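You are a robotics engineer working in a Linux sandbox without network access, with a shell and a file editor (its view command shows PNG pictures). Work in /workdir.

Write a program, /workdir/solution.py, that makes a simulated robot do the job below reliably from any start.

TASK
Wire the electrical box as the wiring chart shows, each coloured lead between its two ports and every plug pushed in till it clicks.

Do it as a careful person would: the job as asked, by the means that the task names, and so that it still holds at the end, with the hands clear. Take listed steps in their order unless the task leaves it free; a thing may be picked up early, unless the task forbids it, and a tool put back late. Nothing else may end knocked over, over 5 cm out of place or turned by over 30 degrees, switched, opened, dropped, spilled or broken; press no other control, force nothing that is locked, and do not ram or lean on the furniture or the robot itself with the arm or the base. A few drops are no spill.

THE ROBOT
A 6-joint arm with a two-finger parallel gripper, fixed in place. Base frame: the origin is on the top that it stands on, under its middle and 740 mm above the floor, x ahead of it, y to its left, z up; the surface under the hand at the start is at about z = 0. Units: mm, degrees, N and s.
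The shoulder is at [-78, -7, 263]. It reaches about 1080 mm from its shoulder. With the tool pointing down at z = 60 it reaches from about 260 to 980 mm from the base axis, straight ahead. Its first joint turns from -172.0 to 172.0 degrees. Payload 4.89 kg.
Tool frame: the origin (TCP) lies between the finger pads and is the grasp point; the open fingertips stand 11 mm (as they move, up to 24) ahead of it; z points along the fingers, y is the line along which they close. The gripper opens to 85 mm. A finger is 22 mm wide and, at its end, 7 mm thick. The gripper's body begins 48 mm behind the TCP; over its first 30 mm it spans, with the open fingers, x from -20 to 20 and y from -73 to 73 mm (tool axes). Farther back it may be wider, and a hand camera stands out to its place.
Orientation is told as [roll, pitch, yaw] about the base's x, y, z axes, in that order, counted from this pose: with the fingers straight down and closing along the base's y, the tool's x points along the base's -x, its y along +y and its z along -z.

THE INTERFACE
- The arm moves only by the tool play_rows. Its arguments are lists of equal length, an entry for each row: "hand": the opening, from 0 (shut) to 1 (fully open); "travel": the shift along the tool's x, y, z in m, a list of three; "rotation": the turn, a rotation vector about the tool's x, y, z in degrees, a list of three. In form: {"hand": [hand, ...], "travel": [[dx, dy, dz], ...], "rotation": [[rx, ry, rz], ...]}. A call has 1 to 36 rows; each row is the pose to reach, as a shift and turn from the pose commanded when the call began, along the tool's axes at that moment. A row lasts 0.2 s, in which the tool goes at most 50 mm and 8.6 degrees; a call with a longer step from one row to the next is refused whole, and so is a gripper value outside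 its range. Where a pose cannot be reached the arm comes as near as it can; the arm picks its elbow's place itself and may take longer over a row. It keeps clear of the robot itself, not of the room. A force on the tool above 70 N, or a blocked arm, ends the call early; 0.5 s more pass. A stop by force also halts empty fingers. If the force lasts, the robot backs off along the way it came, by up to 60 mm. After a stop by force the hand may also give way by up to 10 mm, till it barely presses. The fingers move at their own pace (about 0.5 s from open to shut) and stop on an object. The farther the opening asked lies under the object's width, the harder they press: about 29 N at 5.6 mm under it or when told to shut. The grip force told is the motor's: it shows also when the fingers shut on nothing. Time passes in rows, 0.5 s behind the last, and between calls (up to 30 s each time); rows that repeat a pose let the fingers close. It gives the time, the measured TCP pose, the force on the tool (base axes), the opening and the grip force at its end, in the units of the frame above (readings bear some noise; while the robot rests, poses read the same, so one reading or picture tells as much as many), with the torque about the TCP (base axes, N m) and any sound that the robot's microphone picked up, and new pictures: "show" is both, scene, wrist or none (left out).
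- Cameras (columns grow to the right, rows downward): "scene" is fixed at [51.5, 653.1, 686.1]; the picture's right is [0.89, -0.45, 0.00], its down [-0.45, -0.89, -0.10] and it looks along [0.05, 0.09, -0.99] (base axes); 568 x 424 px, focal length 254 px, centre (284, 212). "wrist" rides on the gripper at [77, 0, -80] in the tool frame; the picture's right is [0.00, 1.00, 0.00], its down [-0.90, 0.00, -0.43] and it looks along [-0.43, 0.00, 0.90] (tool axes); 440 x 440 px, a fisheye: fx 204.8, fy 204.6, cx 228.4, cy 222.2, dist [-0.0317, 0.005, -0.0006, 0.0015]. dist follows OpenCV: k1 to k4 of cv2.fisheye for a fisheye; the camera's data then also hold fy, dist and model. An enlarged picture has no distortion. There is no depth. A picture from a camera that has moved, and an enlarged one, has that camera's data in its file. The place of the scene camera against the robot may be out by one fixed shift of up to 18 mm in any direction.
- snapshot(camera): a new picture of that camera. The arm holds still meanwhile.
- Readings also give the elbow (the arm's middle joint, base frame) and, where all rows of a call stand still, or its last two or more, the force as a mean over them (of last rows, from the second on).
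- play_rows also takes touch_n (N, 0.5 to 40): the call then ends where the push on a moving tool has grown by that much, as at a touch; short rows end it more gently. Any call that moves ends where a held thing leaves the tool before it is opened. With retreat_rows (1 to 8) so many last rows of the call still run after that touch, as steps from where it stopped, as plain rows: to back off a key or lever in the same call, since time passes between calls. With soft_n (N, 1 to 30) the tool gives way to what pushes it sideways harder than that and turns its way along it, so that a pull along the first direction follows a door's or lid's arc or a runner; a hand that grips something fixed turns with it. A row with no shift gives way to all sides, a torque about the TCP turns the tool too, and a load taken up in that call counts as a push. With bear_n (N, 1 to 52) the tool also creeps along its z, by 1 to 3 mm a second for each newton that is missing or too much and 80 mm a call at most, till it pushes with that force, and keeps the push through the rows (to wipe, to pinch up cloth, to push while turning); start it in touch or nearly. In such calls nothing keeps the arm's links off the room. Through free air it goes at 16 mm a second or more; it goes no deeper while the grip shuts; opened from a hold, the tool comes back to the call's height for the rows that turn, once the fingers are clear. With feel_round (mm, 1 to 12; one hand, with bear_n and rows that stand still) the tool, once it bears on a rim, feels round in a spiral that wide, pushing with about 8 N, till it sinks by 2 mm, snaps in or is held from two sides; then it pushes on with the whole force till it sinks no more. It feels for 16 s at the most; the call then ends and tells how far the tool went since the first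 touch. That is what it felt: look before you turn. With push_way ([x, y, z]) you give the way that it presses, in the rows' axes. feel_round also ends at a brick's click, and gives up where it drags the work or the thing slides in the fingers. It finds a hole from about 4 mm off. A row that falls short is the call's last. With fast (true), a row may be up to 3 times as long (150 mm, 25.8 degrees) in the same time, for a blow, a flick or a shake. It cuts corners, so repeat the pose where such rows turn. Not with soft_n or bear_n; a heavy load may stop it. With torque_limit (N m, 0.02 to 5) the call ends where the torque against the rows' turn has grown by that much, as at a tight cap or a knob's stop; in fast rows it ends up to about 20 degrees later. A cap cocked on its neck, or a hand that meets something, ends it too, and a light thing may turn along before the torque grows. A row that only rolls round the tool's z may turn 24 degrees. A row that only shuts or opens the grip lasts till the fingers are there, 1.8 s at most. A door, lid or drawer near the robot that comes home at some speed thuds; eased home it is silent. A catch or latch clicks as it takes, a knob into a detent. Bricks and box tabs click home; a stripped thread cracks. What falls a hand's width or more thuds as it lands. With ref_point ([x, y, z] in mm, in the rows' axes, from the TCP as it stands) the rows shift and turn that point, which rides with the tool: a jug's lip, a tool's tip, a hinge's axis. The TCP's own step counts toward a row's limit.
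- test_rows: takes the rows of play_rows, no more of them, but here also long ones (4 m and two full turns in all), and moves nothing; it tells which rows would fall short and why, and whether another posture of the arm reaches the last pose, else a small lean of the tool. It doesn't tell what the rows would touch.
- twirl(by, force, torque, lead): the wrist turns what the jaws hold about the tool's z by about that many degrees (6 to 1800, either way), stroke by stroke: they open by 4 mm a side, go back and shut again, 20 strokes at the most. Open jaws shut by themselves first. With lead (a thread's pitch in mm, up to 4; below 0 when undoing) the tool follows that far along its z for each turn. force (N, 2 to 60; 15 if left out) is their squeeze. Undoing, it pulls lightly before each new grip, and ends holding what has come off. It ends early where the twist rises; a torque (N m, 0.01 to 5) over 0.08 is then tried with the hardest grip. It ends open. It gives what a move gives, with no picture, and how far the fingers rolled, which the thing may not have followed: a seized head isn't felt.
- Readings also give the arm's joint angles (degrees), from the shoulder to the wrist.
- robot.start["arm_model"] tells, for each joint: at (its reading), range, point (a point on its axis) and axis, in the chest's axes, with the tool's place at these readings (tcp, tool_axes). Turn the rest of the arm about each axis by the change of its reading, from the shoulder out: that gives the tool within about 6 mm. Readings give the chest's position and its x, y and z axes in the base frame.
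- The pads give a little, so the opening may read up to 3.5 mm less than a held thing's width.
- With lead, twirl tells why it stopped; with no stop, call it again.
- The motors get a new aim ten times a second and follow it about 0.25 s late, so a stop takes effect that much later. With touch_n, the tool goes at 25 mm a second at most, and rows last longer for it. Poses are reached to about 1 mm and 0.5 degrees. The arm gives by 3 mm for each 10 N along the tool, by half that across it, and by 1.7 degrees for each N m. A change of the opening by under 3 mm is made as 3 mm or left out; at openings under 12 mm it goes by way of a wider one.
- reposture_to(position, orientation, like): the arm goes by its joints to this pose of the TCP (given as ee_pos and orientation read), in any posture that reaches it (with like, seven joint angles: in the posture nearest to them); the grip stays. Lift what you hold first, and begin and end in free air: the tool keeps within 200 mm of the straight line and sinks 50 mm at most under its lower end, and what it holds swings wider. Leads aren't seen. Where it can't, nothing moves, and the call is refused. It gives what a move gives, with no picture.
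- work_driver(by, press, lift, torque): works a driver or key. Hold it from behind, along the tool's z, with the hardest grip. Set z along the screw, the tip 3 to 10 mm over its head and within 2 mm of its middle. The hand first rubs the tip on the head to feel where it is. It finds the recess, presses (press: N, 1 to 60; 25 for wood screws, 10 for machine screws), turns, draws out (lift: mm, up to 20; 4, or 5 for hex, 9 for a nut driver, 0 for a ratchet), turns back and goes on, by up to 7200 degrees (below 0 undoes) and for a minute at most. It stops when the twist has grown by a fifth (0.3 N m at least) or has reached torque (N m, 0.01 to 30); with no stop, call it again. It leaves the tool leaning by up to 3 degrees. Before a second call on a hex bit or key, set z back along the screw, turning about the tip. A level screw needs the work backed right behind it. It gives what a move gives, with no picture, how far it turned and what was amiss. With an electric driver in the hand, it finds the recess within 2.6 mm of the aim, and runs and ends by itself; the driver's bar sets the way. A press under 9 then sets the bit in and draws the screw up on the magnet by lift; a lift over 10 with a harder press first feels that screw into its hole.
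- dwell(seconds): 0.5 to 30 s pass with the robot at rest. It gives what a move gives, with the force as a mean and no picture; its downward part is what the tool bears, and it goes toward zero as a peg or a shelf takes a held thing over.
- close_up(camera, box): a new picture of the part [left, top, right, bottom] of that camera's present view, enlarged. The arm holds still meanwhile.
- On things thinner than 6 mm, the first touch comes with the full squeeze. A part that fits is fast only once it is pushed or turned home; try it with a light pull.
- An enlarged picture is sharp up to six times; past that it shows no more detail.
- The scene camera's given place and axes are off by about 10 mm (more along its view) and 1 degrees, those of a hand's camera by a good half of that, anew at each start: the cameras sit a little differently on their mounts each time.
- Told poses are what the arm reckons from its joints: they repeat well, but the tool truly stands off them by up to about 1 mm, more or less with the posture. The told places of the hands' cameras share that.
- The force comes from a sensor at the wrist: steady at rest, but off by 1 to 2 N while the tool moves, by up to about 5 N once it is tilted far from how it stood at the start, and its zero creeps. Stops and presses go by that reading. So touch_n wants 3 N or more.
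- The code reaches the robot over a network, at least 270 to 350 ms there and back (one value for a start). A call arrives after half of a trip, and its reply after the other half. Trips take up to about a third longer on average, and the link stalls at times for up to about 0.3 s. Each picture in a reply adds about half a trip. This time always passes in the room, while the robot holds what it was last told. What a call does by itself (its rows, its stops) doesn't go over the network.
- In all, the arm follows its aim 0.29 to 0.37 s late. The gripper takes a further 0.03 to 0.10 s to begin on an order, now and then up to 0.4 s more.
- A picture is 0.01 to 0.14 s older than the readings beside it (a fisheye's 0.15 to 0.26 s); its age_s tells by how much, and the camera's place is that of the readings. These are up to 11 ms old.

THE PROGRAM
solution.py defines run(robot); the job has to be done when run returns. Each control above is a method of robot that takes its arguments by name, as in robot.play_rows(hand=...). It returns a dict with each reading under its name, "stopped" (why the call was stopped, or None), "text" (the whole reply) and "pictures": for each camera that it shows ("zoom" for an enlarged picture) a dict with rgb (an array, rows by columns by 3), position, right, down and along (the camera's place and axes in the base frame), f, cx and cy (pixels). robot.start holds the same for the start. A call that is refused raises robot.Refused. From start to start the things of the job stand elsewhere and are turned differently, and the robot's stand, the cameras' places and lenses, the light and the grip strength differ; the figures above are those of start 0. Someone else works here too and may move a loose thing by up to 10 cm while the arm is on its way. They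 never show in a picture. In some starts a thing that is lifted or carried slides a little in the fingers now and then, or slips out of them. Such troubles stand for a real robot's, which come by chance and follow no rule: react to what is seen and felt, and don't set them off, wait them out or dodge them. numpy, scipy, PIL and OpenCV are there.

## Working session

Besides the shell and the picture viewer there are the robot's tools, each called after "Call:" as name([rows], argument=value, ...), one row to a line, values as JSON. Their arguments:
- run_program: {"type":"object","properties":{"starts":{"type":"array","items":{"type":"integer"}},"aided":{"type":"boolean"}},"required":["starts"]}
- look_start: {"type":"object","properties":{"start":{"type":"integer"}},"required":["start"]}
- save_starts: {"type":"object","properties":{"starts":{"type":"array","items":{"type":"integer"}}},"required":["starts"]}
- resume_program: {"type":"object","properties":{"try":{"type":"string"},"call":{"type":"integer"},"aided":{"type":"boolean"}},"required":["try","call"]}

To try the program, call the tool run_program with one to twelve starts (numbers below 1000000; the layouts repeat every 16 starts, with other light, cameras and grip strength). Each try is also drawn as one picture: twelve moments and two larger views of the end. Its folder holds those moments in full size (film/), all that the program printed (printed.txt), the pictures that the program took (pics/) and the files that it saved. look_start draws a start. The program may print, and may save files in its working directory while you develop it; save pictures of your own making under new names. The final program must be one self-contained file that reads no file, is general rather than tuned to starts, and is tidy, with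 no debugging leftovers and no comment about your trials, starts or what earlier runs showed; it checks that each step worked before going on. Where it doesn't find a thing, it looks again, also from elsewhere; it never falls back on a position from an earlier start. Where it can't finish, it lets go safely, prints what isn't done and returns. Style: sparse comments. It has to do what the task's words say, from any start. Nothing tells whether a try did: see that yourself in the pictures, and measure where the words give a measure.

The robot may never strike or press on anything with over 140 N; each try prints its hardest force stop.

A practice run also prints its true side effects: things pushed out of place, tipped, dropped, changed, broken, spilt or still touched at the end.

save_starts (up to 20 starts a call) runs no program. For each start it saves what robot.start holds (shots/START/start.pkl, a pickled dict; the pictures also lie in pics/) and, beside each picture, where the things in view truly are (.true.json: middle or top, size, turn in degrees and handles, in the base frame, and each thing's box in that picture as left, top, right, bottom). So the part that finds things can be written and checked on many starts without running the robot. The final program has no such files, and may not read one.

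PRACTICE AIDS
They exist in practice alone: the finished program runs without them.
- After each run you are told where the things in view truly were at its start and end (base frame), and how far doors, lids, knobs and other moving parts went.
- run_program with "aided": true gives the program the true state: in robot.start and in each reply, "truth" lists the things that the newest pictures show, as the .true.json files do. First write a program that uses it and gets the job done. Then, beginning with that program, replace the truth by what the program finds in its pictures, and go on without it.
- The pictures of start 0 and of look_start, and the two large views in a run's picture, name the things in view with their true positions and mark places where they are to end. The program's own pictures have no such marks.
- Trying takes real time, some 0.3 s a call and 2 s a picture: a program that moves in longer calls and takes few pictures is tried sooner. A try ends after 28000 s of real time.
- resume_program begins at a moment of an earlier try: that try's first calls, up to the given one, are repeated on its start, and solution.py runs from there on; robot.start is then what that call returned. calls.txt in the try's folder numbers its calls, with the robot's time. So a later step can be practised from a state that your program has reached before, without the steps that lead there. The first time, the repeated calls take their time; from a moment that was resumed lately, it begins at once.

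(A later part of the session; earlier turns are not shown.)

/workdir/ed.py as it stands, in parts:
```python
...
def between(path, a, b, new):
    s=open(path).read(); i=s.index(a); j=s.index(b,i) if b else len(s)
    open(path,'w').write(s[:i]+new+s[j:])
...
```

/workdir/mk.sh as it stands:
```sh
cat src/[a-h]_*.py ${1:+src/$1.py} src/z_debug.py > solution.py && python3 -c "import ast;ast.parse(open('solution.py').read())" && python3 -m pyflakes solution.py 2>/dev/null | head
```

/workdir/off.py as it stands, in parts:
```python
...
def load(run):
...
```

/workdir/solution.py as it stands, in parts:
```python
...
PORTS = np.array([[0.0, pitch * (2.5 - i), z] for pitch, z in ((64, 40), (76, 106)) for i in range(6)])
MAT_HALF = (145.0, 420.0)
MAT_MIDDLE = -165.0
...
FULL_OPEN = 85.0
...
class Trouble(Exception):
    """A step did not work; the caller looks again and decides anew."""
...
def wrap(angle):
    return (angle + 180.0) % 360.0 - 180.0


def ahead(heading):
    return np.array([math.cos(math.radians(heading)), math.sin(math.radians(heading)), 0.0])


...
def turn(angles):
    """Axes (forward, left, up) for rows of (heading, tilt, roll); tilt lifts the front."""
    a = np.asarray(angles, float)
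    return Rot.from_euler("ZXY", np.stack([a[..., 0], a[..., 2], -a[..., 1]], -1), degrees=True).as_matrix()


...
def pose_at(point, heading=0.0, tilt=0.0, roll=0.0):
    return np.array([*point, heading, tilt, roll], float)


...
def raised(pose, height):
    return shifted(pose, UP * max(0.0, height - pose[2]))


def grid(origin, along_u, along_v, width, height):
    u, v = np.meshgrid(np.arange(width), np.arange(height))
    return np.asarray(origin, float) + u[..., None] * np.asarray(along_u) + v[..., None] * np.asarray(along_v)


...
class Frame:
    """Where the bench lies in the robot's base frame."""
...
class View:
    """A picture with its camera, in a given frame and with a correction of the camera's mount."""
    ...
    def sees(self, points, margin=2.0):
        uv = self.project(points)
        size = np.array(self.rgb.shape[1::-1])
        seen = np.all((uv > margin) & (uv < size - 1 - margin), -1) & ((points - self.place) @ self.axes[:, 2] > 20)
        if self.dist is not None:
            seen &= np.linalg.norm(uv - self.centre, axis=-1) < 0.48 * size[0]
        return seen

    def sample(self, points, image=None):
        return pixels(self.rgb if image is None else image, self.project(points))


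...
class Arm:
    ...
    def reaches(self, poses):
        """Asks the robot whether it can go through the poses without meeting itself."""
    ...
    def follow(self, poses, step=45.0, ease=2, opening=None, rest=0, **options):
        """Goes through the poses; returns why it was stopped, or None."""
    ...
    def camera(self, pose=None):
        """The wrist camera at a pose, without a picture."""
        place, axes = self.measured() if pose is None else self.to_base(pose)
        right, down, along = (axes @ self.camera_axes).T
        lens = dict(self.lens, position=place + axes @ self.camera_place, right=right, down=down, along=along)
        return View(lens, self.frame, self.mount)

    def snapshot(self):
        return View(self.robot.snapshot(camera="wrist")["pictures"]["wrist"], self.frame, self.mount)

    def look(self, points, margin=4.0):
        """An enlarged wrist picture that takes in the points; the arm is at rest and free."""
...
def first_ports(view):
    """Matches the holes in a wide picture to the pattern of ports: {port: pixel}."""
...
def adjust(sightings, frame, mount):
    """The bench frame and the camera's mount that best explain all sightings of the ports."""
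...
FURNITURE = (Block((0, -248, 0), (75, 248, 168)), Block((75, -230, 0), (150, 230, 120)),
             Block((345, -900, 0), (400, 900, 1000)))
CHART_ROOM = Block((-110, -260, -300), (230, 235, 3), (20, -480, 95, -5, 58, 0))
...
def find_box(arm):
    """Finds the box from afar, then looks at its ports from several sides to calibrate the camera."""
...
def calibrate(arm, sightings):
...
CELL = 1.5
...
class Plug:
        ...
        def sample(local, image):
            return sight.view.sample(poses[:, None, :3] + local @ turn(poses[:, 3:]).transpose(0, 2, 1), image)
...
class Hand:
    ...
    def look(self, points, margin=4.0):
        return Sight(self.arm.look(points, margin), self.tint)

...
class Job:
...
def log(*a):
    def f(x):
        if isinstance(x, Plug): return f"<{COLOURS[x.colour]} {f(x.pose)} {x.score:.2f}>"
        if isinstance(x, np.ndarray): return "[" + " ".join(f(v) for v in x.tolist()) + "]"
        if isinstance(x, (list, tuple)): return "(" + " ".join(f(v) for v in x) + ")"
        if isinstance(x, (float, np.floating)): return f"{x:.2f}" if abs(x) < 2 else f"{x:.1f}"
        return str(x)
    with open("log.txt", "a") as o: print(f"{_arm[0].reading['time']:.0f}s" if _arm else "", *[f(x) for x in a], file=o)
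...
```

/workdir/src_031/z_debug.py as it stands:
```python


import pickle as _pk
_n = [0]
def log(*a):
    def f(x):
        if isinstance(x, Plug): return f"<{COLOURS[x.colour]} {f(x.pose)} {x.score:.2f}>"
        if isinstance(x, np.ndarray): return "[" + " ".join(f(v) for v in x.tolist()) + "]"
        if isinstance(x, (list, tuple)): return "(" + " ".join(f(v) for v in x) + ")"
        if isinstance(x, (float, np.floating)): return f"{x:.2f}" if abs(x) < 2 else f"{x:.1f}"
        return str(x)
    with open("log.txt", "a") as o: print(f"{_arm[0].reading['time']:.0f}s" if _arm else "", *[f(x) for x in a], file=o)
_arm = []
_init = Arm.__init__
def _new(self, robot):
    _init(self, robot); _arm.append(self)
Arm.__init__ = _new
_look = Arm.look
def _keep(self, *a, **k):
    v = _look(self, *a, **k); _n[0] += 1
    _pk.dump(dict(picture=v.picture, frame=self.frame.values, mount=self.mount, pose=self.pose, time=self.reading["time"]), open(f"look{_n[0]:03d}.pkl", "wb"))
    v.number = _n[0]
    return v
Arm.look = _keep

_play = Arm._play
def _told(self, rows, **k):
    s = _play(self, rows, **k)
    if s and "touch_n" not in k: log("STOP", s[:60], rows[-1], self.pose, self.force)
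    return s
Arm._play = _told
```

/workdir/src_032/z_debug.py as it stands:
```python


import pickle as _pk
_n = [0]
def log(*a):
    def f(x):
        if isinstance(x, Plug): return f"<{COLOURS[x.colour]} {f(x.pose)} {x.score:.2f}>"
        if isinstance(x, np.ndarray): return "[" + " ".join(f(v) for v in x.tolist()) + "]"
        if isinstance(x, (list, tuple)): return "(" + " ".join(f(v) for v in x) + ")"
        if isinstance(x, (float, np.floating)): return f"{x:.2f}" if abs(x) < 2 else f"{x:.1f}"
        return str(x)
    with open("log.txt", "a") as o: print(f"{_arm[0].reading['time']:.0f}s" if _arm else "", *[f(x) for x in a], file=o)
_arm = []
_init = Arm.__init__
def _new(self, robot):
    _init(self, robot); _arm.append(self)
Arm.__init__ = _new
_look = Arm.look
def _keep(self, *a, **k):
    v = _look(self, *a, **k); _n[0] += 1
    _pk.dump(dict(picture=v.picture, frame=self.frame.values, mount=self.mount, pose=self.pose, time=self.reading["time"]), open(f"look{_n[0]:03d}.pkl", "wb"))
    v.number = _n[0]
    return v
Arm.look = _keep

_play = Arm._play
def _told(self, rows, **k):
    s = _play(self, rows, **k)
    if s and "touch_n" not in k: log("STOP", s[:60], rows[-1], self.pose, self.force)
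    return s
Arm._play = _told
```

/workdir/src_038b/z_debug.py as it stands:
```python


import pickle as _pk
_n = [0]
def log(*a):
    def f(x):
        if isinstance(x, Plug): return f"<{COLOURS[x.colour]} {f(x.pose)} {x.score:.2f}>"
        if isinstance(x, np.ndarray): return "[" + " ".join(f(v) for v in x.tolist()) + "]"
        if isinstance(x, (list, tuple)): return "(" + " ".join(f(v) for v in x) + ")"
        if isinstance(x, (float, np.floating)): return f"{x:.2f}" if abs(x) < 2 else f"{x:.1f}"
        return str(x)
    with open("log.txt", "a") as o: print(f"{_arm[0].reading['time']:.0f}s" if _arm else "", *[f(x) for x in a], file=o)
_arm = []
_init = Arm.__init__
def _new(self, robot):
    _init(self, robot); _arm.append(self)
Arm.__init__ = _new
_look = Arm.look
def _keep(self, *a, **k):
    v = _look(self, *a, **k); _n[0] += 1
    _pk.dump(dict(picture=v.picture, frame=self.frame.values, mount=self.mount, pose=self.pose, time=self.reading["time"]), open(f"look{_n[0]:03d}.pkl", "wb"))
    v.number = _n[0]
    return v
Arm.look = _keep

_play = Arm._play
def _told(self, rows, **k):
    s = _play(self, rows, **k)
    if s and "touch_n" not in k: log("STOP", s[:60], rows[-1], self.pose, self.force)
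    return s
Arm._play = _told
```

View /workdir/v/t.png

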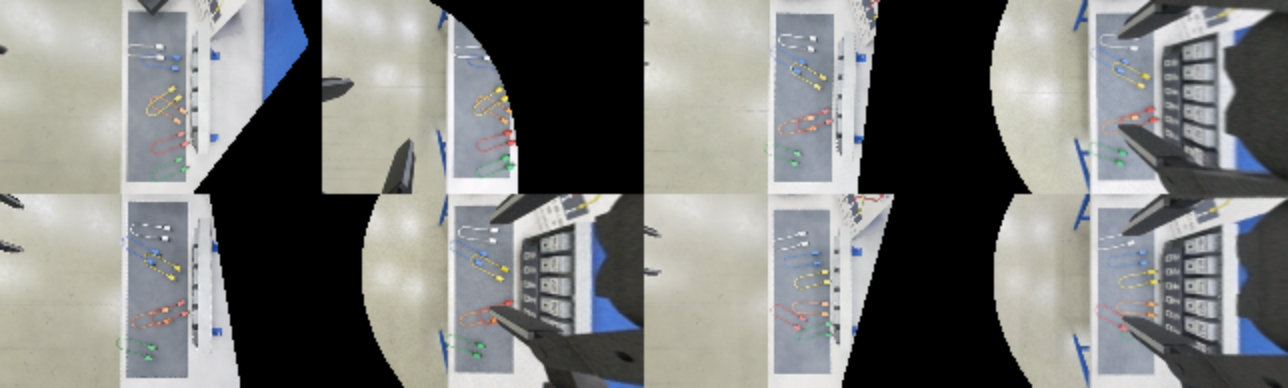

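```bash
cd /workdir; cat ed.py; cat > e1.py <<'E'
from ed import *
between(C, 'def mat_frames(pictures):', 'def hole_response', '''CELL, SPAN = 12.0, 115
SURROUNDINGS = grid([-SPAN * CELL, -SPAN * CELL, 0], [CELL, 0, 0], [0, CELL, 0], 2 * SPAN + 1, 2 * SPAN + 1)


def ground_layers(picture):
    """A picture laid on the plane of the table: grey mat against white top, and blue wall or warm floor."""
    view = View(picture, Frame())
    rgb, seen = view.sample(SURROUNDINGS).astype(np.float32) + 4, view.sees(SURROUNDINGS)
    near = rgb[seen & (np.linalg.norm(SURROUNDINGS, axis=2) < 1000)]
    if len(near):
        rgb /= np.median(near[near.mean(1) >= np.percentile(near.mean(1), 90)], 0)
    light, cool = rgb.mean(2), np.log(rgb[..., 2] / rgb[..., 0])
    mat = (light > 0.3) & (light < 0.75) & (cool > -0.03) & (cool < 0.35)
    top = (light > 0.78) & (abs(cool) < 0.15)
    return (np.dstack([1.0 * mat - top, cool > 0.6, (cool < -0.1) & (light > 0.3)]) * seen[..., None]).astype(np.float32)


def mat_frames(pictures):
    """The two bench frames that fit the mat, the likelier first: the wall is behind it, the floor before it."""
    layers = sum(ground_layers(picture) for picture in pictures)
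    deep, wide = (2 * int(half / CELL) + 1 for half in MAT_HALF)
    found = []
    for heading in np.arange(0, 180, 3.0):
        spin = cv2.getRotationMatrix2D((SPAN, SPAN), heading, 1)
        mat, wall, floor = np.moveaxis(cv2.warpAffine(layers, spin, layers.shape[:2]), 2, 0)
        inner, outer = (cv2.boxFilter(mat, -1, (deep + rim, wide + rim), normalize=False, borderType=cv2.BORDER_CONSTANT)
                        for rim in (0, 8))
        score = inner / (deep * wide) - (outer - inner) / (8 * (deep + wide + 8))
        v, u = np.unravel_index(np.argmax(score), score.shape)
        across = SURROUNDINGS[0, :, 0] - SURROUNDINGS[0, u, 0]
        rear = 4 * wall * (abs(across) > 510) - floor * (abs(across) > 190)
        facing = np.sum((rear * np.sign(across) * (abs(across) < 800))[max(v - wide // 2, 0):v + wide // 2])
        found.append((score[v, u], turn([heading, 0, 0]) @ SURROUNDINGS[v, u], heading - 180 * (facing < 0)))
    _, middle, heading = max(found, key=lambda fit: fit[0])
    return [Frame(*(middle - MAT_MIDDLE * ahead(h)), wrap(h)) for h in (heading, heading + 180)]


''')
between(C, 'def find_box(arm):', 'def calibrate', '''def find_box(arm):
    """Finds the box from afar, then looks at its ports from several sides to calibrate the camera."""
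    pictures = list(arm.robot.start["pictures"].values())
    for aside in (0, 120, -120, 0):
        for arm.frame in mat_frames(pictures):
            way = [raised(arm.pose, 360), pose_at([-200, aside, 350], 0, 10)]
            if not arm.reaches(way) or arm.follow(way, opening=FULL_OPEN, rest=1):
                continue
            view = arm.look(PORTS, 30)
            sightings = [(view.picture, first_ports(view))]
            if sightings[0][1]:
                arm.frame, arm.mount, _ = adjust(sightings, arm.frame, np.zeros(6))
                arm.solids = [*FURNITURE, CHART_ROOM]
                if calibrate(arm, sightings):
                    return
        arm.follow([raised(arm.pose, 360) + [0, 0, 0, 90, 0, 0]], rest=1)
        pictures = [arm.robot.snapshot(camera=camera)["pictures"][camera] for camera in ("scene", "wrist")]
    raise Trouble("the box was not found")


''')
between(B, '    def snapshot(self):', '    def look(self', '')
E
python3 e1.py; grep -n "snapshot" src/*.py | grep -v "^src/[xy]"; sh mk.sh; cat > t43.py <<'E'
import pickle,numpy as np,time
exec(open('solution.py').read().split('# ---------------------------------------------------------------- holding')[0])
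C,TRUE=pickle.load(open('cases.pkl','rb')); t=time.time()
R=np.array([(s,np.linalg.norm((f.values-TRUE[s%16])[:2]),abs(wrap(f.values[3]-TRUE[s%16][3]))) for s,p in C.items() for f in mat_frames(p)[:1]])
print(R[np.argsort(-R[:,1])[:6]].round(),(time.time()-t)/len(C))
E
python3 t43.py; grep -v "^[0-9]*s \(costs\|held\|push\|press\|eased\|width\|nearer\|examine\)" runs/042_start138/log.txt | cut -c1-330 | sed -n 20,75p
```

```text
def sub(path, old, new):
    s=open(path).read()
    assert s.count(old)==1, (path, old, s.count(old))
    open(path,'w').write(s.replace(old,new))
def between(path, a, b, new):
    s=open(path).read(); i=s.index(a); j=s.index(b,i) if b else len(s)
    open(path,'w').write(s[:i]+new+s[j:])
A,B,C,D,E,F,G=['/workdir/src/'+n+'.py' for n in 'a_base b_arm c_bench d_plugs e_chart f_table g_job'.split()]
src/c_bench.py:119:        pictures = [arm.robot.snapshot(camera=camera)["pictures"][camera] for camera in ("scene", "wrist")]
[[  58. 2427.   72.]
 [5029. 2393.   93.]
 [5051. 2378.   96.]
 [  26. 2370.   87.]
 [5013. 2369.   99.]
 [5014. 2358.   93.]] 0.0993976226219764
270s grasp <blue [-31.3 -279.6 7.1 18.0 0.30 -0.32] 0.47> 0.39 (0 35 0) -1.50 5.2 [0.00 0.00 45.0]
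276s carry [-90.0 -230.2 280.0 18.2] [-90.0 -230.2 390.0 18.2] [-205.0 98.0 390.0 0.00] [-205.0 90.0 302.0 0.00] [-152.0 -54.0 230.0 -15.0] [-116.0 -117.0 165.0 -25.0] [-100.0 -57.0 70.0 -10.0] [-44.0 -32.0 47.5 0.00]
315s SEATED 3
321s survey 44 <red [-153.6 128.5 7.0 54.0 0.00 0.00] 0.90> <red [-183.0 135.7 7.0 -156.1 0.00 0.00] 0.87> <orange [-248.8 10.1 7.0 109.5 0.00 0.00] 0.92> <yellow [-240.1 246.0 7.0 109.9 0.00 0.00] 0.92> <green [-30.4 213.2 7.0 6.0 0.00 0.00] 0.97> <blue [-256.4 86.1 7.0 125.1 0.00 0.00] 0.98> <white [-256.9 143.3 7.0 103.3 0.00
321s next <green [-30.4 213.2 7.0 6.0 0.00 0.00] 0.97> 5
332s grasp <green [-29.9 213.6 6.9 4.5 0.64 0.06] 0.51> 3.4 (0 15 0) -13 5.2 [0.00 0.00 45.0]
337s carry [-90.0 213.5 280.0 4.4] [-90.0 213.5 390.0 4.4] [-205.0 -30.0 390.0 0.00] [-205.0 -38.0 302.0 0.00] [-152.0 -182.0 230.0 -15.0] [-116.0 -245.0 165.0 -25.0] [-100.0 -185.0 70.0 -10.0] [-100.0 -185.0 30.0 0.00]
368s STAGED
375s survey 51 <red [-153.6 128.2 7.0 53.4 0.00 0.00] 0.91> <red [-183.3 136.2 7.0 -154.3 0.00 0.00] 0.87> <orange [-249.2 10.0 7.0 109.9 0.00 0.00] 0.95> <yellow [-242.6 245.0 7.0 110.6 0.00 0.00] 0.91> <green [-275.2 -90.7 7.0 114.9 0.00 0.00] 0.97> <green [-99.4 -187.3 7.0 5.1 0.00 0.00] 0.94> <blue [-257.6 85.5 7.0 130.6 0.0
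375s next <green [-99.4 -187.3 7.0 5.1 0.00 0.00] 0.94> 5
385s grasp <green [-99.9 -185.7 10.3 -0.26 -11.3 1.46] 0.45> 0.08 (0 35 0) -1.50 1.50 [0.00 0.00 45.0]
391s carry [-100.0 -160.0 70.0 0.00] [-44.0 -160.0 47.5 0.00]
413s SEATED 5
420s survey 59 <red [-153.5 128.1 7.0 53.1 0.00 0.00] 0.90> <red [-183.3 136.0 7.0 -154.2 0.00 0.00] 0.87> <orange [-249.0 10.0 7.0 109.3 0.00 0.00] 0.94> <yellow [-242.5 244.9 7.0 110.5 0.00 0.00] 0.91> <green [-269.6 -92.5 7.0 141.3 0.00 0.00] 1.00> <blue [-257.5 85.4 7.0 130.4 0.00 0.00] 0.96> <white [-257.2 143.0 7.0 103.6 0
420s next <red [-183.3 136.0 7.0 -154.2 0.00 0.00] 0.87> 1
435s grasp <red [-183.7 135.4 6.7 -151.8 -1.90 6.0] 0.40> 3.7 (0 0 0) 13 5.2 [0.00 0.00 45.0]
442s carry [-123.5 51.2 280.0 -151.9] [-123.5 51.2 360.0 -151.9] [-205.0 226.0 360.0 0.00] [-205.0 218.0 302.0 0.00] [-152.0 74.0 230.0 -15.0] [-116.0 11.0 165.0 -25.0] [-100.0 71.0 70.0 -10.0] [-80.0 71.0 30.0 0.00]
476s STAGED
482s survey 66 <red [-127.5 123.3 7.0 120.9 0.00 0.00] 1.00> <red [-87.3 80.0 7.0 159.6 0.00 0.00] 0.87> <orange [-198.7 48.4 7.0 83.5 0.00 0.00] 0.84> <yellow [-240.4 243.3 7.0 118.0 0.00 0.00] 0.92> <green [-269.5 -92.4 7.0 141.1 0.00 0.00] 0.99> <blue [-112.9 190.9 7.0 96.8 0.00 0.00] 0.79> <white [-253.6 135.6 7.0 111.2 0.00
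492s survey 71 <red [-126.8 122.2 7.0 122.7 0.00 0.00] 0.87> <red [-87.0 79.6 7.0 160.5 0.00 0.00] 0.77> <orange [-199.0 47.8 7.0 83.5 0.00 0.00] 0.84> <yellow [-240.3 243.5 7.0 118.4 0.00 0.00] 0.88> <green [-268.9 -92.9 7.0 141.0 0.00 0.00] 0.99> <blue [-113.3 190.9 7.0 97.1 0.00 0.00] 0.69> <white [-253.5 135.6 7.0 111.4 0.00
498s survey 74 <red [-127.5 123.6 7.0 120.8 0.00 0.00] 1.00> <red [-87.4 80.4 7.0 159.8 0.00 0.00] 0.88> <orange [-199.0 49.0 7.0 83.6 0.00 0.00] 0.84> <yellow [-240.3 243.5 7.0 117.5 0.00 0.00] 0.91> <green [-269.6 -92.2 7.0 141.1 0.00 0.00] 0.99> <blue [-112.9 191.1 7.0 96.6 0.00 0.00] 0.78> <white [-253.7 136.0 7.0 111.1 0.00
498s TROUBLE no part of the cord can be taken
507s survey 79 <red [-127.2 123.7 7.0 120.9 0.00 0.00] 0.99> <red [-86.9 80.3 7.0 159.4 0.00 0.00] 0.87> <orange [-198.5 48.9 7.0 83.6 0.00 0.00] 0.86> <yellow [-240.0 243.5 7.0 117.9 0.00 0.00] 0.91> <green [-269.2 -92.1 7.0 140.8 0.00 0.00] 0.99> <blue [-113.0 191.1 7.0 96.1 0.00 0.00] 0.78> <white [-253.3 135.9 7.0 111.0 0.00
507s next <red [-86.9 80.3 7.0 159.4 0.00 0.00] 0.87> 1
522s grasp <red [-89.2 80.0 9.1 159.7 -0.02 89.6] 0.43> 2.8 (0 -15 0) 0 5.2 [0.00 0.00 45.0]
528s carry [-88.8 80.0 115.0 159.9] [-105.8 64.0 115.0 159.9] [-120.0 60.0 45.0 45.0] [-110.0 60.0 40.0 45.0] [-110.0 60.0 30.0 45.0]
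545s STAGED
553s survey 86 <red [-99.5 69.7 7.0 71.5 0.00 0.00] 0.96> <red [-145.7 124.1 7.0 79.0 0.00 0.00] 0.89> <orange [-199.0 49.0 7.0 83.9 0.00 0.00] 0.81> <yellow [-239.9 243.0 7.0 116.5 0.00 0.00] 0.93> <green [-269.5 -92.3 7.0 141.0 0.00 0.00] 0.99> <blue [-110.6 185.0 7.0 94.3 0.00 0.00] 0.75> <white [-253.7 136.0 7.0 111.0 0.00 0
553s next <red [-99.5 69.7 7.0 71.5 0.00 0.00] 0.96> 1
564s grasp <red [-101.0 67.0 15.2 86.0 -13.4 -89.3] 0.44> 2.5 (0 15 0) 0 1.50 [0.00 0.00 45.0]
570s carry [-99.9 70.4 115.0 73.8] [-108.0 62.1 115.0 73.8] [-120.0 60.0 45.0 45.0] [-110.0 60.0 40.0 45.0] [-110.0 60.0 30.0 45.0]
584s STAGED
592s survey 93 <red [-142.8 123.8 7.0 66.5 0.00 0.00] 0.90> <red [-106.8 60.5 7.0 56.4 0.00 0.00] 0.95> <orange [-198.6 49.3 7.0 84.1 0.00 0.00] 0.76> <yellow [-239.7 243.1 7.0 117.0 0.00 0.00] 0.93> <green [-269.1 -92.1 7.0 140.9 0.00 0.00] 0.99> <blue [-110.6 185.6 7.0 93.3 0.00 0.00] 0.76> <white [-253.4 136.1 7.0 110.8 0.00 
592s next <red [-106.8 60.5 7.0 56.4 0.00 0.00] 0.95> 1
602s grasp <red [-109.0 58.2 16.6 64.5 -7.9 -89.1] 0.44> 2.7 (0 0 0) 0 1.50 [0.00 0.00 45.0]
608s carry [-107.8 59.1 115.0 65.6] [-109.6 -36.2 115.0 65.6] [-120.0 -60.0 45.0 45.0] [-110.0 -60.0 40.0 45.0] [-110.0 -60.0 30.0 45.0]
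623s STAGED
631s survey 100 <red [-89.5 -81.5 7.0 -6.7 0.00 0.00] 1.00> <red [-145.3 121.7 7.0 70.8 0.00 0.00] 0.91> <orange [-199.3 49.2 7.0 84.7 0.00 0.00] 0.84> <yellow [-240.1 242.8 7.0 116.5 0.00 0.00] 0.93> <green [-269.5 -92.3 7.0 141.2 0.00 0.00] 0.99> <blue [-111.0 185.0 7.0 92.8 0.00 0.00] 0.76> <white [-253.7 135.9 7.0 111.1 0.00
631s next <red [-89.5 -81.5 7.0 -6.7 0.00 0.00] 1.00> 1
641s grasp <red [-92.8 -79.7 17.6 9.6 -13.8 -90.1] 0.44> 2.8 (0 0 -10) 0 1.50 [0.00 0.00 45.0]
647s carry [-91.7 -78.3 115.0 7.9] [-106.3 -63.7 115.0 7.9] [-120.0 -60.0 45.0 6.1] [-110.0 -60.0 40.0 6.1] [-110.0 -60.0 30.0 6.1]
662s STAGED
670s survey 107 <red [-145.1 122.3 7.0 69.1 0.00 0.00] 0.91> <red [-101.9 -74.3 7.0 -9.3 0.00 0.00] 1.00> <orange [-199.4 49.6 7.0 85.2 0.00 0.00] 0.70> <yellow [-240.1 242.7 7.0 116.6 0.00 0.00] 0.92> <green [-269.4 -92.3 7.0 140.7 0.00 0.00] 0.98> <blue [-110.9 185.2 7.0 93.1 0.00 0.00] 0.75> <white [-253.8 136.0 7.0 111.2 0.0
670s next <red [-101.9 -74.3 7.0 -9.3 0.00 0.00] 1.00> 1
680s grasp <red [-105.4 -72.3 17.9 6.5 -13.3 -91.6] 0.43> 2.8 (0 0 10) 0 1.50 [0.00 0.00 45.0]
687s carry [-101.6 -74.7 115.0 -5.2] [-108.3 -62.9 115.0 -5.2] [-120.0 -60.0 45.0 -5.3] [-110.0 -60.0 40.0 -5.3] [-110.0 -60.0 30.0 -5.3]
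702s STAGED
709s survey 114 <red [-144.0 122.2 7.0 64.3 0.00 0.00] 0.89> <red [-107.0 -71.2 7.0 -10.0 0.00 0.00] 0.99> <orange [-199.3 49.0 7.0 86.2 0.00 0.00] 0.70> <yellow [-240.0 242.8 7.0 116.7 0.00 0.00] 0.91> <green [-269.3 -92.5 7.0 140.7 0.00 0.00] 0.99> <blue [-110.9 185.2 7.0 93.4 0.00 0.00] 0.76> <white [-253.7 135.7 7.0 111.1 0.
709s next <red [-107.0 -71.2 7.0 -10.0 0.00 0.00] 0.99> 1
725s grasp <red [-105.0 -70.3 9.1 -6.6 -0.13 91.7] 0.41> 3.0 (180 -15 0) 0 1.50 [0.00 0.00 45.0]
731s carry [-106.6 -69.7 115.0 -6.8] [-109.3 -205.9 115.0 -6.8] [-120.0 -240.0 45.0 -6.9] [-110.0 -240.0 40.0 -6.9] [-110.0 -240.0 30.0 -6.9]
747s STAGED
759s survey 121 <red [-112.9 -240.5 7.0 -41.7 0.00 0.00] 0.95> <red [-178.8 53.0 7.0 94.5 0.00 0.00] 0.85> <orange [-199.3 49.4 7.0 85.3 0.00 0.00] 0.82> <yellow [-225.1 216.1 7.0 112.8 0.00 0.00] 0.87> <green [-268.3 -91.7 7.0 142.6 0.00 0.00] 1.00> <blue [-112.0 124.1 7.0 79.9 0.00 0.00] 0.86> <white [-253.7 136.0 7.0 111.1 0.
759s next <red [-112.9 -240.5 7.0 -41.7 0.00 0.00] 0.95> 1
775s grasp <red [-113.4 -238.6 9.4 -40.7 -0.07 90.3] 0.50> 2.6 (180 0 0) 0 1.50 [0.00 0.00 45.0]
781s carry [-113.2 -238.2 115.0 -40.3] [-110.6 -239.6 115.0 -40.3] [-120.0 -240.0 45.0 -40.4] [-110.0 -240.0 40.0 -40.4] [-110.0 -240.0 30.0 -40.4]
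```

```bash
cd /workdir; grep -n "\bCELL\b\|\bSPAN\b\|SURROUNDINGS" src/[abdefg]_*.py | head; sed -i 's/\bCELL\b/COARSE/g; s/\bSURROUNDINGS\b/WORKSHOP/g' src/c_bench.py; sh mk.sh; python3 t43.py; cat t16.py; python3 t16.py 042_start138:0,1,2,3,4,6,7,10,11,12,16,17
```

```text
src/d_plugs.py:12:CELL = 1.5
src/d_plugs.py:168:    offsets = grid([-36, -36, 0], [CELL, 0, 0], [0, CELL, 0], 49, 49).reshape(-1, 3)
src/d_plugs.py:182:    points = grid([*low, 11], [CELL, 0, 0], [0, CELL, 0], *((np.array(high) + 36 - low) / CELL).astype(int))
[[5.010e+03 5.500e+01 0.000e+00]
 [1.320e+02 4.600e+01 0.000e+00]
 [5.029e+03 4.400e+01 0.000e+00]
 [5.000e+01 4.300e+01 0.000e+00]
 [5.059e+03 3.700e+01 3.000e+00]
 [1.330e+02 3.700e+01 0.000e+00]] 0.07246921743665423
from sv import *
items=[]
for a in sys.argv[1:]:
    run,ks=a.split(':'); S=surveys(run)
    items+=[(f'{run[-2:]} {k}: {S[k][0]}s',mosaic(run,S[k][1],0.52)) for k in eval(ks+',') if k<len(S)]
sheet(items,'v/t.png',3,1)
```

View /workdir/v/t.png

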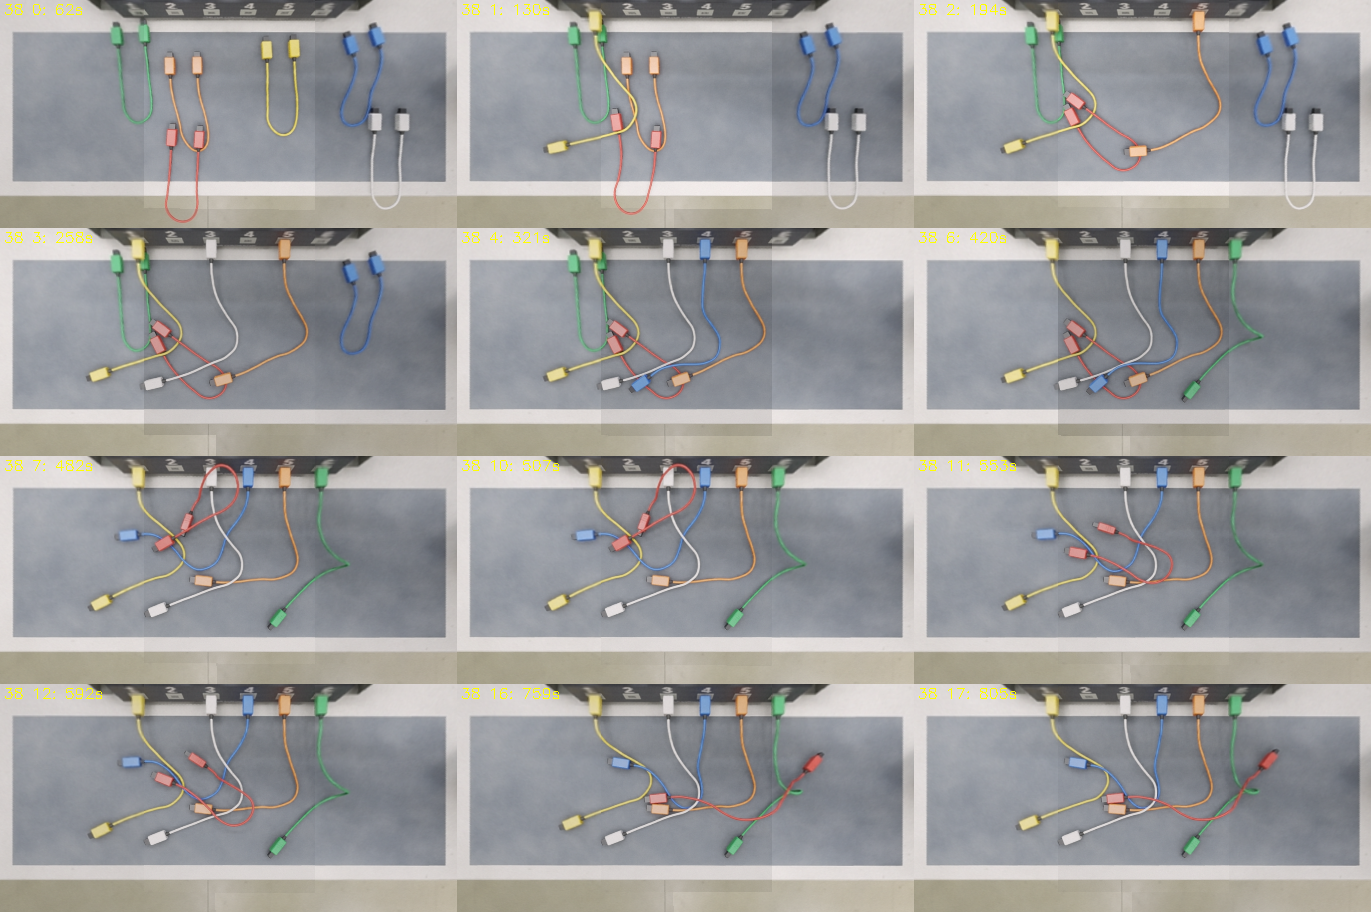

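```bash
cd /workdir; grep "costs" runs/042_start138/log.txt | head -7 | cut -c1-400; awk '{t=$1+0} t>507 && t<900' runs/042_start138/log.txt | grep -v "survey\|costs" | cut -c1-200 | head -70; cat src/f_table.py
```

```text
62s costs ((red 13.7 0 ) (orange 6.4 0 ) (yellow 0.07 0 ) (green 5.0 0 ) (blue 7.9 0 ) (white 20.6 0 ))
130s costs ((red 13.1 0 ) (orange 5.9 1 ) (green 9.9 0 ) (blue 12.9 0 ) (white 25.2 0 ))
194s costs ((red 3.8 0 ) (green 4.9 0 ) (blue 3.6 0 ) (white 3.0 0 ))
258s costs ((red 3.8 0 ) (green 4.5 0 ) (blue 3.2 0 ))
321s costs ((red 3.8 0 ) (green 3.4 0 ))
375s costs ((red 3.8 0 ) (green -3.5 0 ))
420s costs ((red 3.8 0 ))
518s examine 82 <red [-92.2 79.6 7.0 160.9 0.00 0.00] 0.75>
522s grasp <red [-89.2 80.0 9.1 159.7 -0.02 89.6] 0.43> 2.8 (0 -15 0) 0 5.2 [0.00 0.00 45.0]
522s nearer 83 <red [-88.6 80.2 9.5 159.7 -0.25 89.8] 0.43>
528s width 14.0 [-0.21 -0.22 0.16 0.21 -0.20 0.00] [0.61 0.20 1.01]
528s carry [-88.8 80.0 115.0 159.9] [-105.8 64.0 115.0 159.9] [-120.0 60.0 45.0 45.0] [-110.0 60.0 40.0 45.0] [-110.0 60.0 30.0 45.0]
545s STAGED
553s next <red [-99.5 69.7 7.0 71.5 0.00 0.00] 0.96> 1
560s examine 89 <red [-97.6 72.3 7.0 74.1 0.00 0.00] 0.71>
564s grasp <red [-101.0 67.0 15.2 86.0 -13.4 -89.3] 0.44> 2.5 (0 15 0) 0 1.50 [0.00 0.00 45.0]
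564s nearer 90 <red [-100.0 70.0 11.0 73.7 -0.18 90.6] 0.42>
570s width 14.0 [0.12 0.38 0.37 0.02 -0.12 0.10] [0.69 0.14 0.22]
570s carry [-99.9 70.4 115.0 73.8] [-108.0 62.1 115.0 73.8] [-120.0 60.0 45.0 45.0] [-110.0 60.0 40.0 45.0] [-110.0 60.0 30.0 45.0]
584s STAGED
592s next <red [-106.8 60.5 7.0 56.4 0.00 0.00] 0.95> 1
599s examine 96 <red [-106.0 64.6 7.0 57.2 0.00 0.00] 0.68>
602s grasp <red [-109.0 58.2 16.6 64.5 -7.9 -89.1] 0.44> 2.7 (0 0 0) 0 1.50 [0.00 0.00 45.0]
602s nearer 97 <red [-107.9 59.3 14.3 65.7 -8.4 -87.2] 0.43>
608s width 14.0 [0.12 -0.20 -0.03 -0.06 -0.01 0.10] [-0.03 0.28 0.21]
608s carry [-107.8 59.1 115.0 65.6] [-109.6 -36.2 115.0 65.6] [-120.0 -60.0 45.0 45.0] [-110.0 -60.0 40.0 45.0] [-110.0 -60.0 30.0 45.0]
623s STAGED
631s next <red [-89.5 -81.5 7.0 -6.7 0.00 0.00] 1.00> 1
638s examine 103 <red [-85.1 -79.5 7.0 -3.6 0.00 0.00] 0.66>
641s grasp <red [-92.8 -79.7 17.6 9.6 -13.8 -90.1] 0.44> 2.8 (0 0 -10) 0 1.50 [0.00 0.00 45.0]
641s nearer 104 <red [-91.5 -80.0 15.4 6.1 -10.7 -90.7] 0.46>
647s width 14.0 [-0.60 0.36 0.12 -0.03 -0.04 0.10] [-0.02 0.13 0.23]
647s carry [-91.7 -78.3 115.0 7.9] [-106.3 -63.7 115.0 7.9] [-120.0 -60.0 45.0 6.1] [-110.0 -60.0 40.0 6.1] [-110.0 -60.0 30.0 6.1]
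662s STAGED
670s next <red [-101.9 -74.3 7.0 -9.3 0.00 0.00] 1.00> 1
676s examine 110 <red [-97.6 -75.1 7.0 -6.4 0.00 0.00] 0.69>
680s grasp <red [-105.4 -72.3 17.9 6.5 -13.3 -91.6] 0.43> 2.8 (0 0 10) 0 1.50 [0.00 0.00 45.0]
680s nearer 111 <red [-101.4 -73.1 10.6 -5.3 -0.51 89.4] 0.38>
687s width 14.0 [0.00 -0.35 0.64 0.07 -0.20 -0.10] [0.33 0.44 0.22]
687s carry [-101.6 -74.7 115.0 -5.2] [-108.3 -62.9 115.0 -5.2] [-120.0 -60.0 45.0 -5.3] [-110.0 -60.0 40.0 -5.3] [-110.0 -60.0 30.0 -5.3]
702s STAGED
709s next <red [-107.0 -71.2 7.0 -10.0 0.00 0.00] 0.99> 1
716s examine 117 <red [-102.6 -69.4 7.0 -6.7 0.00 0.00] 0.71>
725s grasp <red [-105.0 -70.3 9.1 -6.6 -0.13 91.7] 0.41> 3.0 (180 -15 0) 0 1.50 [0.00 0.00 45.0]
725s nearer 118 <red [-106.9 -69.5 12.7 -6.9 -0.74 89.9] 0.43>
731s width 14.0 [0.19 -0.19 -0.52 0.10 -0.24 -0.10] [0.88 -0.02 1.00]
731s carry [-106.6 -69.7 115.0 -6.8] [-109.3 -205.9 115.0 -6.8] [-120.0 -240.0 45.0 -6.9] [-110.0 -240.0 40.0 -6.9] [-110.0 -240.0 30.0 -6.9]
747s STAGED
759s next <red [-112.9 -240.5 7.0 -41.7 0.00 0.00] 0.95> 1
765s examine 124 <red [-112.3 -241.6 7.0 -42.0 0.00 0.00] 0.79>
775s grasp <red [-113.4 -238.6 9.4 -40.7 -0.07 90.3] 0.50> 2.6 (180 0 0) 0 1.50 [0.00 0.00 45.0]
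775s nearer 125 <red [-113.5 -238.2 10.1 -40.4 0.02 90.0] 0.49>
781s width 14.0 [0.24 0.10 -0.79 0.16 -0.30 0.00] [0.18 0.32 0.29]
781s carry [-113.2 -238.2 115.0 -40.3] [-110.6 -239.6 115.0 -40.3] [-120.0 -240.0 45.0 -40.4] [-110.0 -240.0 40.0 -40.4] [-110.0 -240.0 30.0 -40.4]
795s STAGED
805s next <red [-107.1 -237.6 7.0 -39.2 0.00 0.00] 0.96> 1
812s examine 131 <red [-104.9 -236.6 7.0 -38.1 0.00 0.00] 0.81>
821s grasp <red [-107.8 -235.8 9.3 -39.0 0.01 90.3] 0.49> 3.0 (180 15 0) 0 1.50 [0.00 0.00 45.0]
821s nearer 132 <red [-107.7 -235.4 9.7 -38.5 0.11 90.2] 0.48>
827s width 14.0 [0.46 0.38 -0.34 -0.18 0.40 0.10] [0.37 0.44 -0.37]
827s carry [-107.3 -234.9 115.0 -38.6] [-181.5 -239.0 115.0 -38.6] [-200.0 -240.0 45.0 -38.5] [-200.0 -240.0 40.0 -38.5] [-200.0 -240.0 30.0 -38.5]
842s STAGED
853s next <red [-197.9 -241.6 7.0 -56.5 0.00 0.00] 0.91> 1
859s examine 138 <red [-194.0 -241.8 7.0 -51.4 0.00 0.00] 0.71>
863s grasp <red [-199.2 -235.5 18.9 -38.5 -13.0 -89.9] 0.44> 3.0 (0 15 0) 0 1.50 [0.00 0.00 45.0]
863s nearer 139 <red [-196.7 -239.3 11.6 -51.2 -0.20 90.2] 0.41>
869s width 14.0 [0.28 -0.11 -1.02 0.11 -0.10 0.10] [1.05 0.10 1.18]
869s carry [-197.5 -239.6 45.0 -51.1] [-200.0 -240.0 45.0 -45.0] [-200.0 -240.0 40.0 -45.0] [-200.0 -240.0 30.0 -45.0]
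882s STAGED
890s next <red [-188.6 -236.6 7.0 -52.8 0.00 0.00] 0.95> 1
898s examine 145 <red [-186.1 -238.5 7.0 -47.9 0.00 0.00] 0.71>


# ---------------------------------------------------------------- the leads on the table, and where to take hold

MAP = grid([TABLE_EDGE + 10, -480, 3], [1, 0, 0], [0, 1, 0], 330, 960)
NEAR = grid([-45, -30, 0], [1, 0, 0], [0, 1, 0], 91, 61)
GRASP_OPENING = 28.0
Hold = collections.namedtuple("Hold", "point heading length end")


def band(points, width):
    """The cells of the map along a line through points on the table."""
    cells = np.zeros(MAP.shape[:2], np.uint8)
    cv2.polylines(cells, [(np.array(points)[:, :2] - MAP[0, 0, :2]).round().astype(np.int32)], False, 1, width)
    return cells > 0


def without_specks(mask):
    """Where leads cross, their colours mix into specks of a third."""
    _, pieces, stats, _ = cv2.connectedComponentsWithStats(cv2.medianBlur(mask.astype(np.uint8), 3))
    return (pieces > 0) & (stats[pieces, 4] > 80)


class Table:
    """The loose plugs, and a map of the cords, from pictures taken at one place above the mat."""

    def __init__(self, sights, spans, wanted, seated, solids, doubt):
        self.sights = sights
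        found = [plug for sight, (low, high) in zip(sights, spans) for colour in np.flatnonzero(wanted)
                 for plug in find_plugs(sight, colour, (TABLE_EDGE + 5, low), (70, high), seated, solids)]
        found = [plug for plug in distinct(found) if plug.score > (0.6 if plug.colour == WHITE else 0.4)]
        found.sort(key=lambda plug: doubt(plug) - plug.score)
        self.plugs = [plug for colour, count in enumerate(wanted) for plug in [p for p in found if p.colour == colour][:count]]
        masks = np.max([sight.leads(MAP) * sight.cores(MAP) for sight in sights], 0) > 0.5
        self.masks = np.array([without_specks(mask) for mask in masks])

    def sight_of(self, plug):
        return min(self.sights, key=lambda sight: np.linalg.norm(sight.view.project(plug.place) - len(sight.light) / 2))

    def others(self, plug):
        return [other for other in self.plugs if np.linalg.norm(other.place - plug.place) > 14]

    def partner(self, plug):
        return next((other for other in self.others(plug) if other.colour == plug.colour), None)

    def breaks(self, colour, other):
        """How often the other lead interrupts this one in the pictures, by lying over it."""
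        own = self.masks[colour].astype(np.uint8)
        for plug in self.plugs:
            if plug.colour == colour:
                own |= band(plug.points([[-12, 0, 0], [-27, 0, 0]]), 5)
        _, pieces, stats, _ = cv2.connectedComponentsWithStats(own)
        joined = cv2.connectedComponents(own | cv2.dilate(self.masks[other].astype(np.uint8), np.ones((7, 7))))[1]
        groups = [joined[pieces == k][0] for k in np.flatnonzero(stats[:, 4] > 30)[1:]]
        return len(groups) - len(set(groups))

    def meet(self, colour, other):
        """Whether two leads touch or cross."""
        own, strange = (np.any([self.masks[k]] + [band(plug.points([[-22, 0, 0], [20, 0, 0]]), 12) for plug in self.plugs if plug.colour == k], 0)
                        for k in (colour, other))
        return np.sum((cv2.dilate(strange.astype(np.uint8), np.ones((8, 8))) > 0) & own & (MAP[..., 0] < -50)) > 6

    def litter(self, colours, points, width):
        """The area of these leads, in square centimetres, along a line on the table."""
        return float(self.masks[:, band(points, width)][list(colours)].any(0).sum()) / 100

    def beside(self, cells, reach):
        """The loose plugs that lie within reach of these cells of the map."""
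        return frozenset(plug for plug in self.plugs if np.any(cells & band([plug.place, plug.place], 2 * reach)))

    def cord_holds(self, colour, origin):
        """Clear, straight places in the half of a cord that is farther from the origin, best first."""
        own = self.masks[colour].astype(np.uint8)
        bodies = cv2.morphologyEx(own, cv2.MORPH_OPEN, np.ones((12, 12)))
        room = cv2.distanceTransform(1 - (bodies | np.delete(self.masks, colour, 0).any(0)), cv2.DIST_L2, 3)
        cord = (own > 0) & (room > 3)
        cells = MAP[cord]
        if len(cells) < 60:
            return []
        picked = np.unique(cells // 7, axis=0, return_index=True)[1]
        points, room = cells[picked], room[cord][picked]
        gaps = np.linalg.norm(points[:, None] - points, axis=2)
        start = np.linalg.norm(points - origin, axis=1)
        links = np.maximum(gaps * (gaps < 15), minimum_spanning_tree(gaps * (gaps < 120)).toarray())
        lengths = start.min() + dijkstra(links, directed=False, indices=start.argmin())
        ends = [plug.place for plug in self.plugs if plug.colour == colour and np.linalg.norm(plug.place - origin) > 5]
        end = ends[0] if ends else points[np.where(np.isfinite(lengths), lengths, 0).argmax()]
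        holds = []
        for k in np.flatnonzero((lengths > 130) & (lengths < LEAD_LENGTH) & (room > 13)):
            near = cells[np.linalg.norm(cells - points[k], axis=1) < 18]
            _, spread, axes = np.linalg.svd(near - near.mean(0), full_matrices=False)
            if len(near) > 60 and spread[1] < 0.35 * spread[0]:
                holds.append((min(room[k], 24) + 0.15 * lengths[k], Hold(near.mean(0), bearing(axes[0]), lengths[k], end)))
        return [hold for _, hold in sorted(holds, key=lambda pair: -pair[0])]


class Grasp:
    """A way to take a plug: the tool's lean, its turn, how far forward, and how high the fingertips stay."""

    def __init__(self, tilt, roll, flip, along, low):
        self.lean, self.along, self.low = (flip, tilt, roll), along, low

    def cost(self, direct):
        """Leaning back suits plugging in; for a plug that has to be laid down again, upright is best."""
        flip, tilt, roll = self.lean
        leaning = abs(abs(tilt) - TILT) / 40 + flip / 180 if direct else 2.0 + abs(tilt) / 40 + flip / 400
        return leaning + abs(roll) / 15 + abs(self.along + 1.5) / 16 + self.low / 20

    def local(self, plug, level=False):
        """The tool in the plug's axes; with level, as it is once the pads have squared the plug up."""
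        flip, tilt, roll = self.lean
        pose = pose_at((0, 0, 0), flip, tilt, 0 if level else roll)
        across, closing, along = tool_axes(pose).T
        height = self.low + FINGER_HALF * abs(across[2]) + 18 * abs(closing[2]) - plug.half_height
        return shifted(pose, [self.along, 0, height] + 0.1 * tilt * ahead(flip) - FINGER_TIP * along)

    def pose(self, plug):
        """The tool on the bench, raised where a fingertip would meet the table."""
        pose = compose(plug.upright, self.local(plug))
        across, closing, along = tool_axes(pose).T
        lowest = pose[2] + FINGER_TIP * along[2] - FINGER_HALF * abs(across[2]) - 18 * abs(closing[2])
        up = turn(plug.upright[3:])[:, 2]
        return shifted(pose, up / up[2] * max(0.0, 1.0 - lowest))

    def obstruction(self, plug, around):
        """How much lies where the fingers would come down and close."""
        cords, bodies, cover = around
        pose = self.local(plug, True)
        across, _, along = tool_axes(pose).T
        x, y = NEAR[..., 0], np.abs(NEAR[..., 1])

        def under(height):
            offset = np.stack([x, 0 * x, 0 * x + height - plug.half_height], -1) - pose[:3]
            return (np.abs(offset @ across) < FINGER_HALF + 1.5) & (offset @ along < FINGER_TIP + 0.5)
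        swept = (y > plug.half_width) & (y < GRASP_OPENING / 2 + 9)
        low, high = under(4.2) * (self.low < 4.2), under(8) | under(13)
        return float(np.sum(swept * (cords * (low / 12 + high / 250) + bodies * high / 8) + cover * high / 3))


PLUGGING_GRASPS = [Grasp(sign * back, 0, flip, along, low) for sign, flip in ((1, 0), (-1, 180))
                   for back in (35, 29, 41, 52) for along in (-1.5, -6) for low in (1.5, 5.2)]
GRASPS = PLUGGING_GRASPS + [Grasp(*values) for values in itertools.product(
    (15, 0, -15), (0, -10, 10, -20, 20), (0, 180), (0, -13, 13), (1.5, 5.2))]
GRASPS += [Grasp(-sign * 30, 0, flip, along, low) for sign, flip in ((1, 0), (-1, 180)) for along in (0, 13) for low in (1.5, 5.2)]


def surroundings(plug, sight, others, plugged):
    """Maps round a plug, in its axes: cords beside it, higher things beside it, and cords over it."""
    ground = plug.place * [1, 1, 0] + NEAR @ turn([plug.heading, 0, 0]).T
    cords = sight.leads(ground + 3 * UP, [plug]).max(0)
    high = sight.leads(ground + 11 * UP, [plug])
    bodies = cv2.morphologyEx(high.max(0), cv2.MORPH_OPEN, np.ones((10, 10)))
    bodies = np.maximum(bodies, 0.3 * high[plugged].max(0, initial=0) * (ground[..., 0] > -135))
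    for other in others:
        local = (ground + other.place[2] * UP - other.place) @ other.axes
        bodies = np.maximum(bodies, (np.abs(local[..., 0] - 2) < 24) & (np.abs(local[..., 1]) < BODY[1]))
    on_top = sight.leads(ground + (plug.place[2] + plug.half_height + 2) * UP)
    strange = np.delete(on_top, plug.colour, 0).max(0) * (on_top[plug.colour] < 0.3)
    return cords, bodies, cv2.erode(strange, np.ones((2, 2))) * (np.abs(NEAR[..., 0]) < 15) * (np.abs(NEAR[..., 1]) < 6)
```

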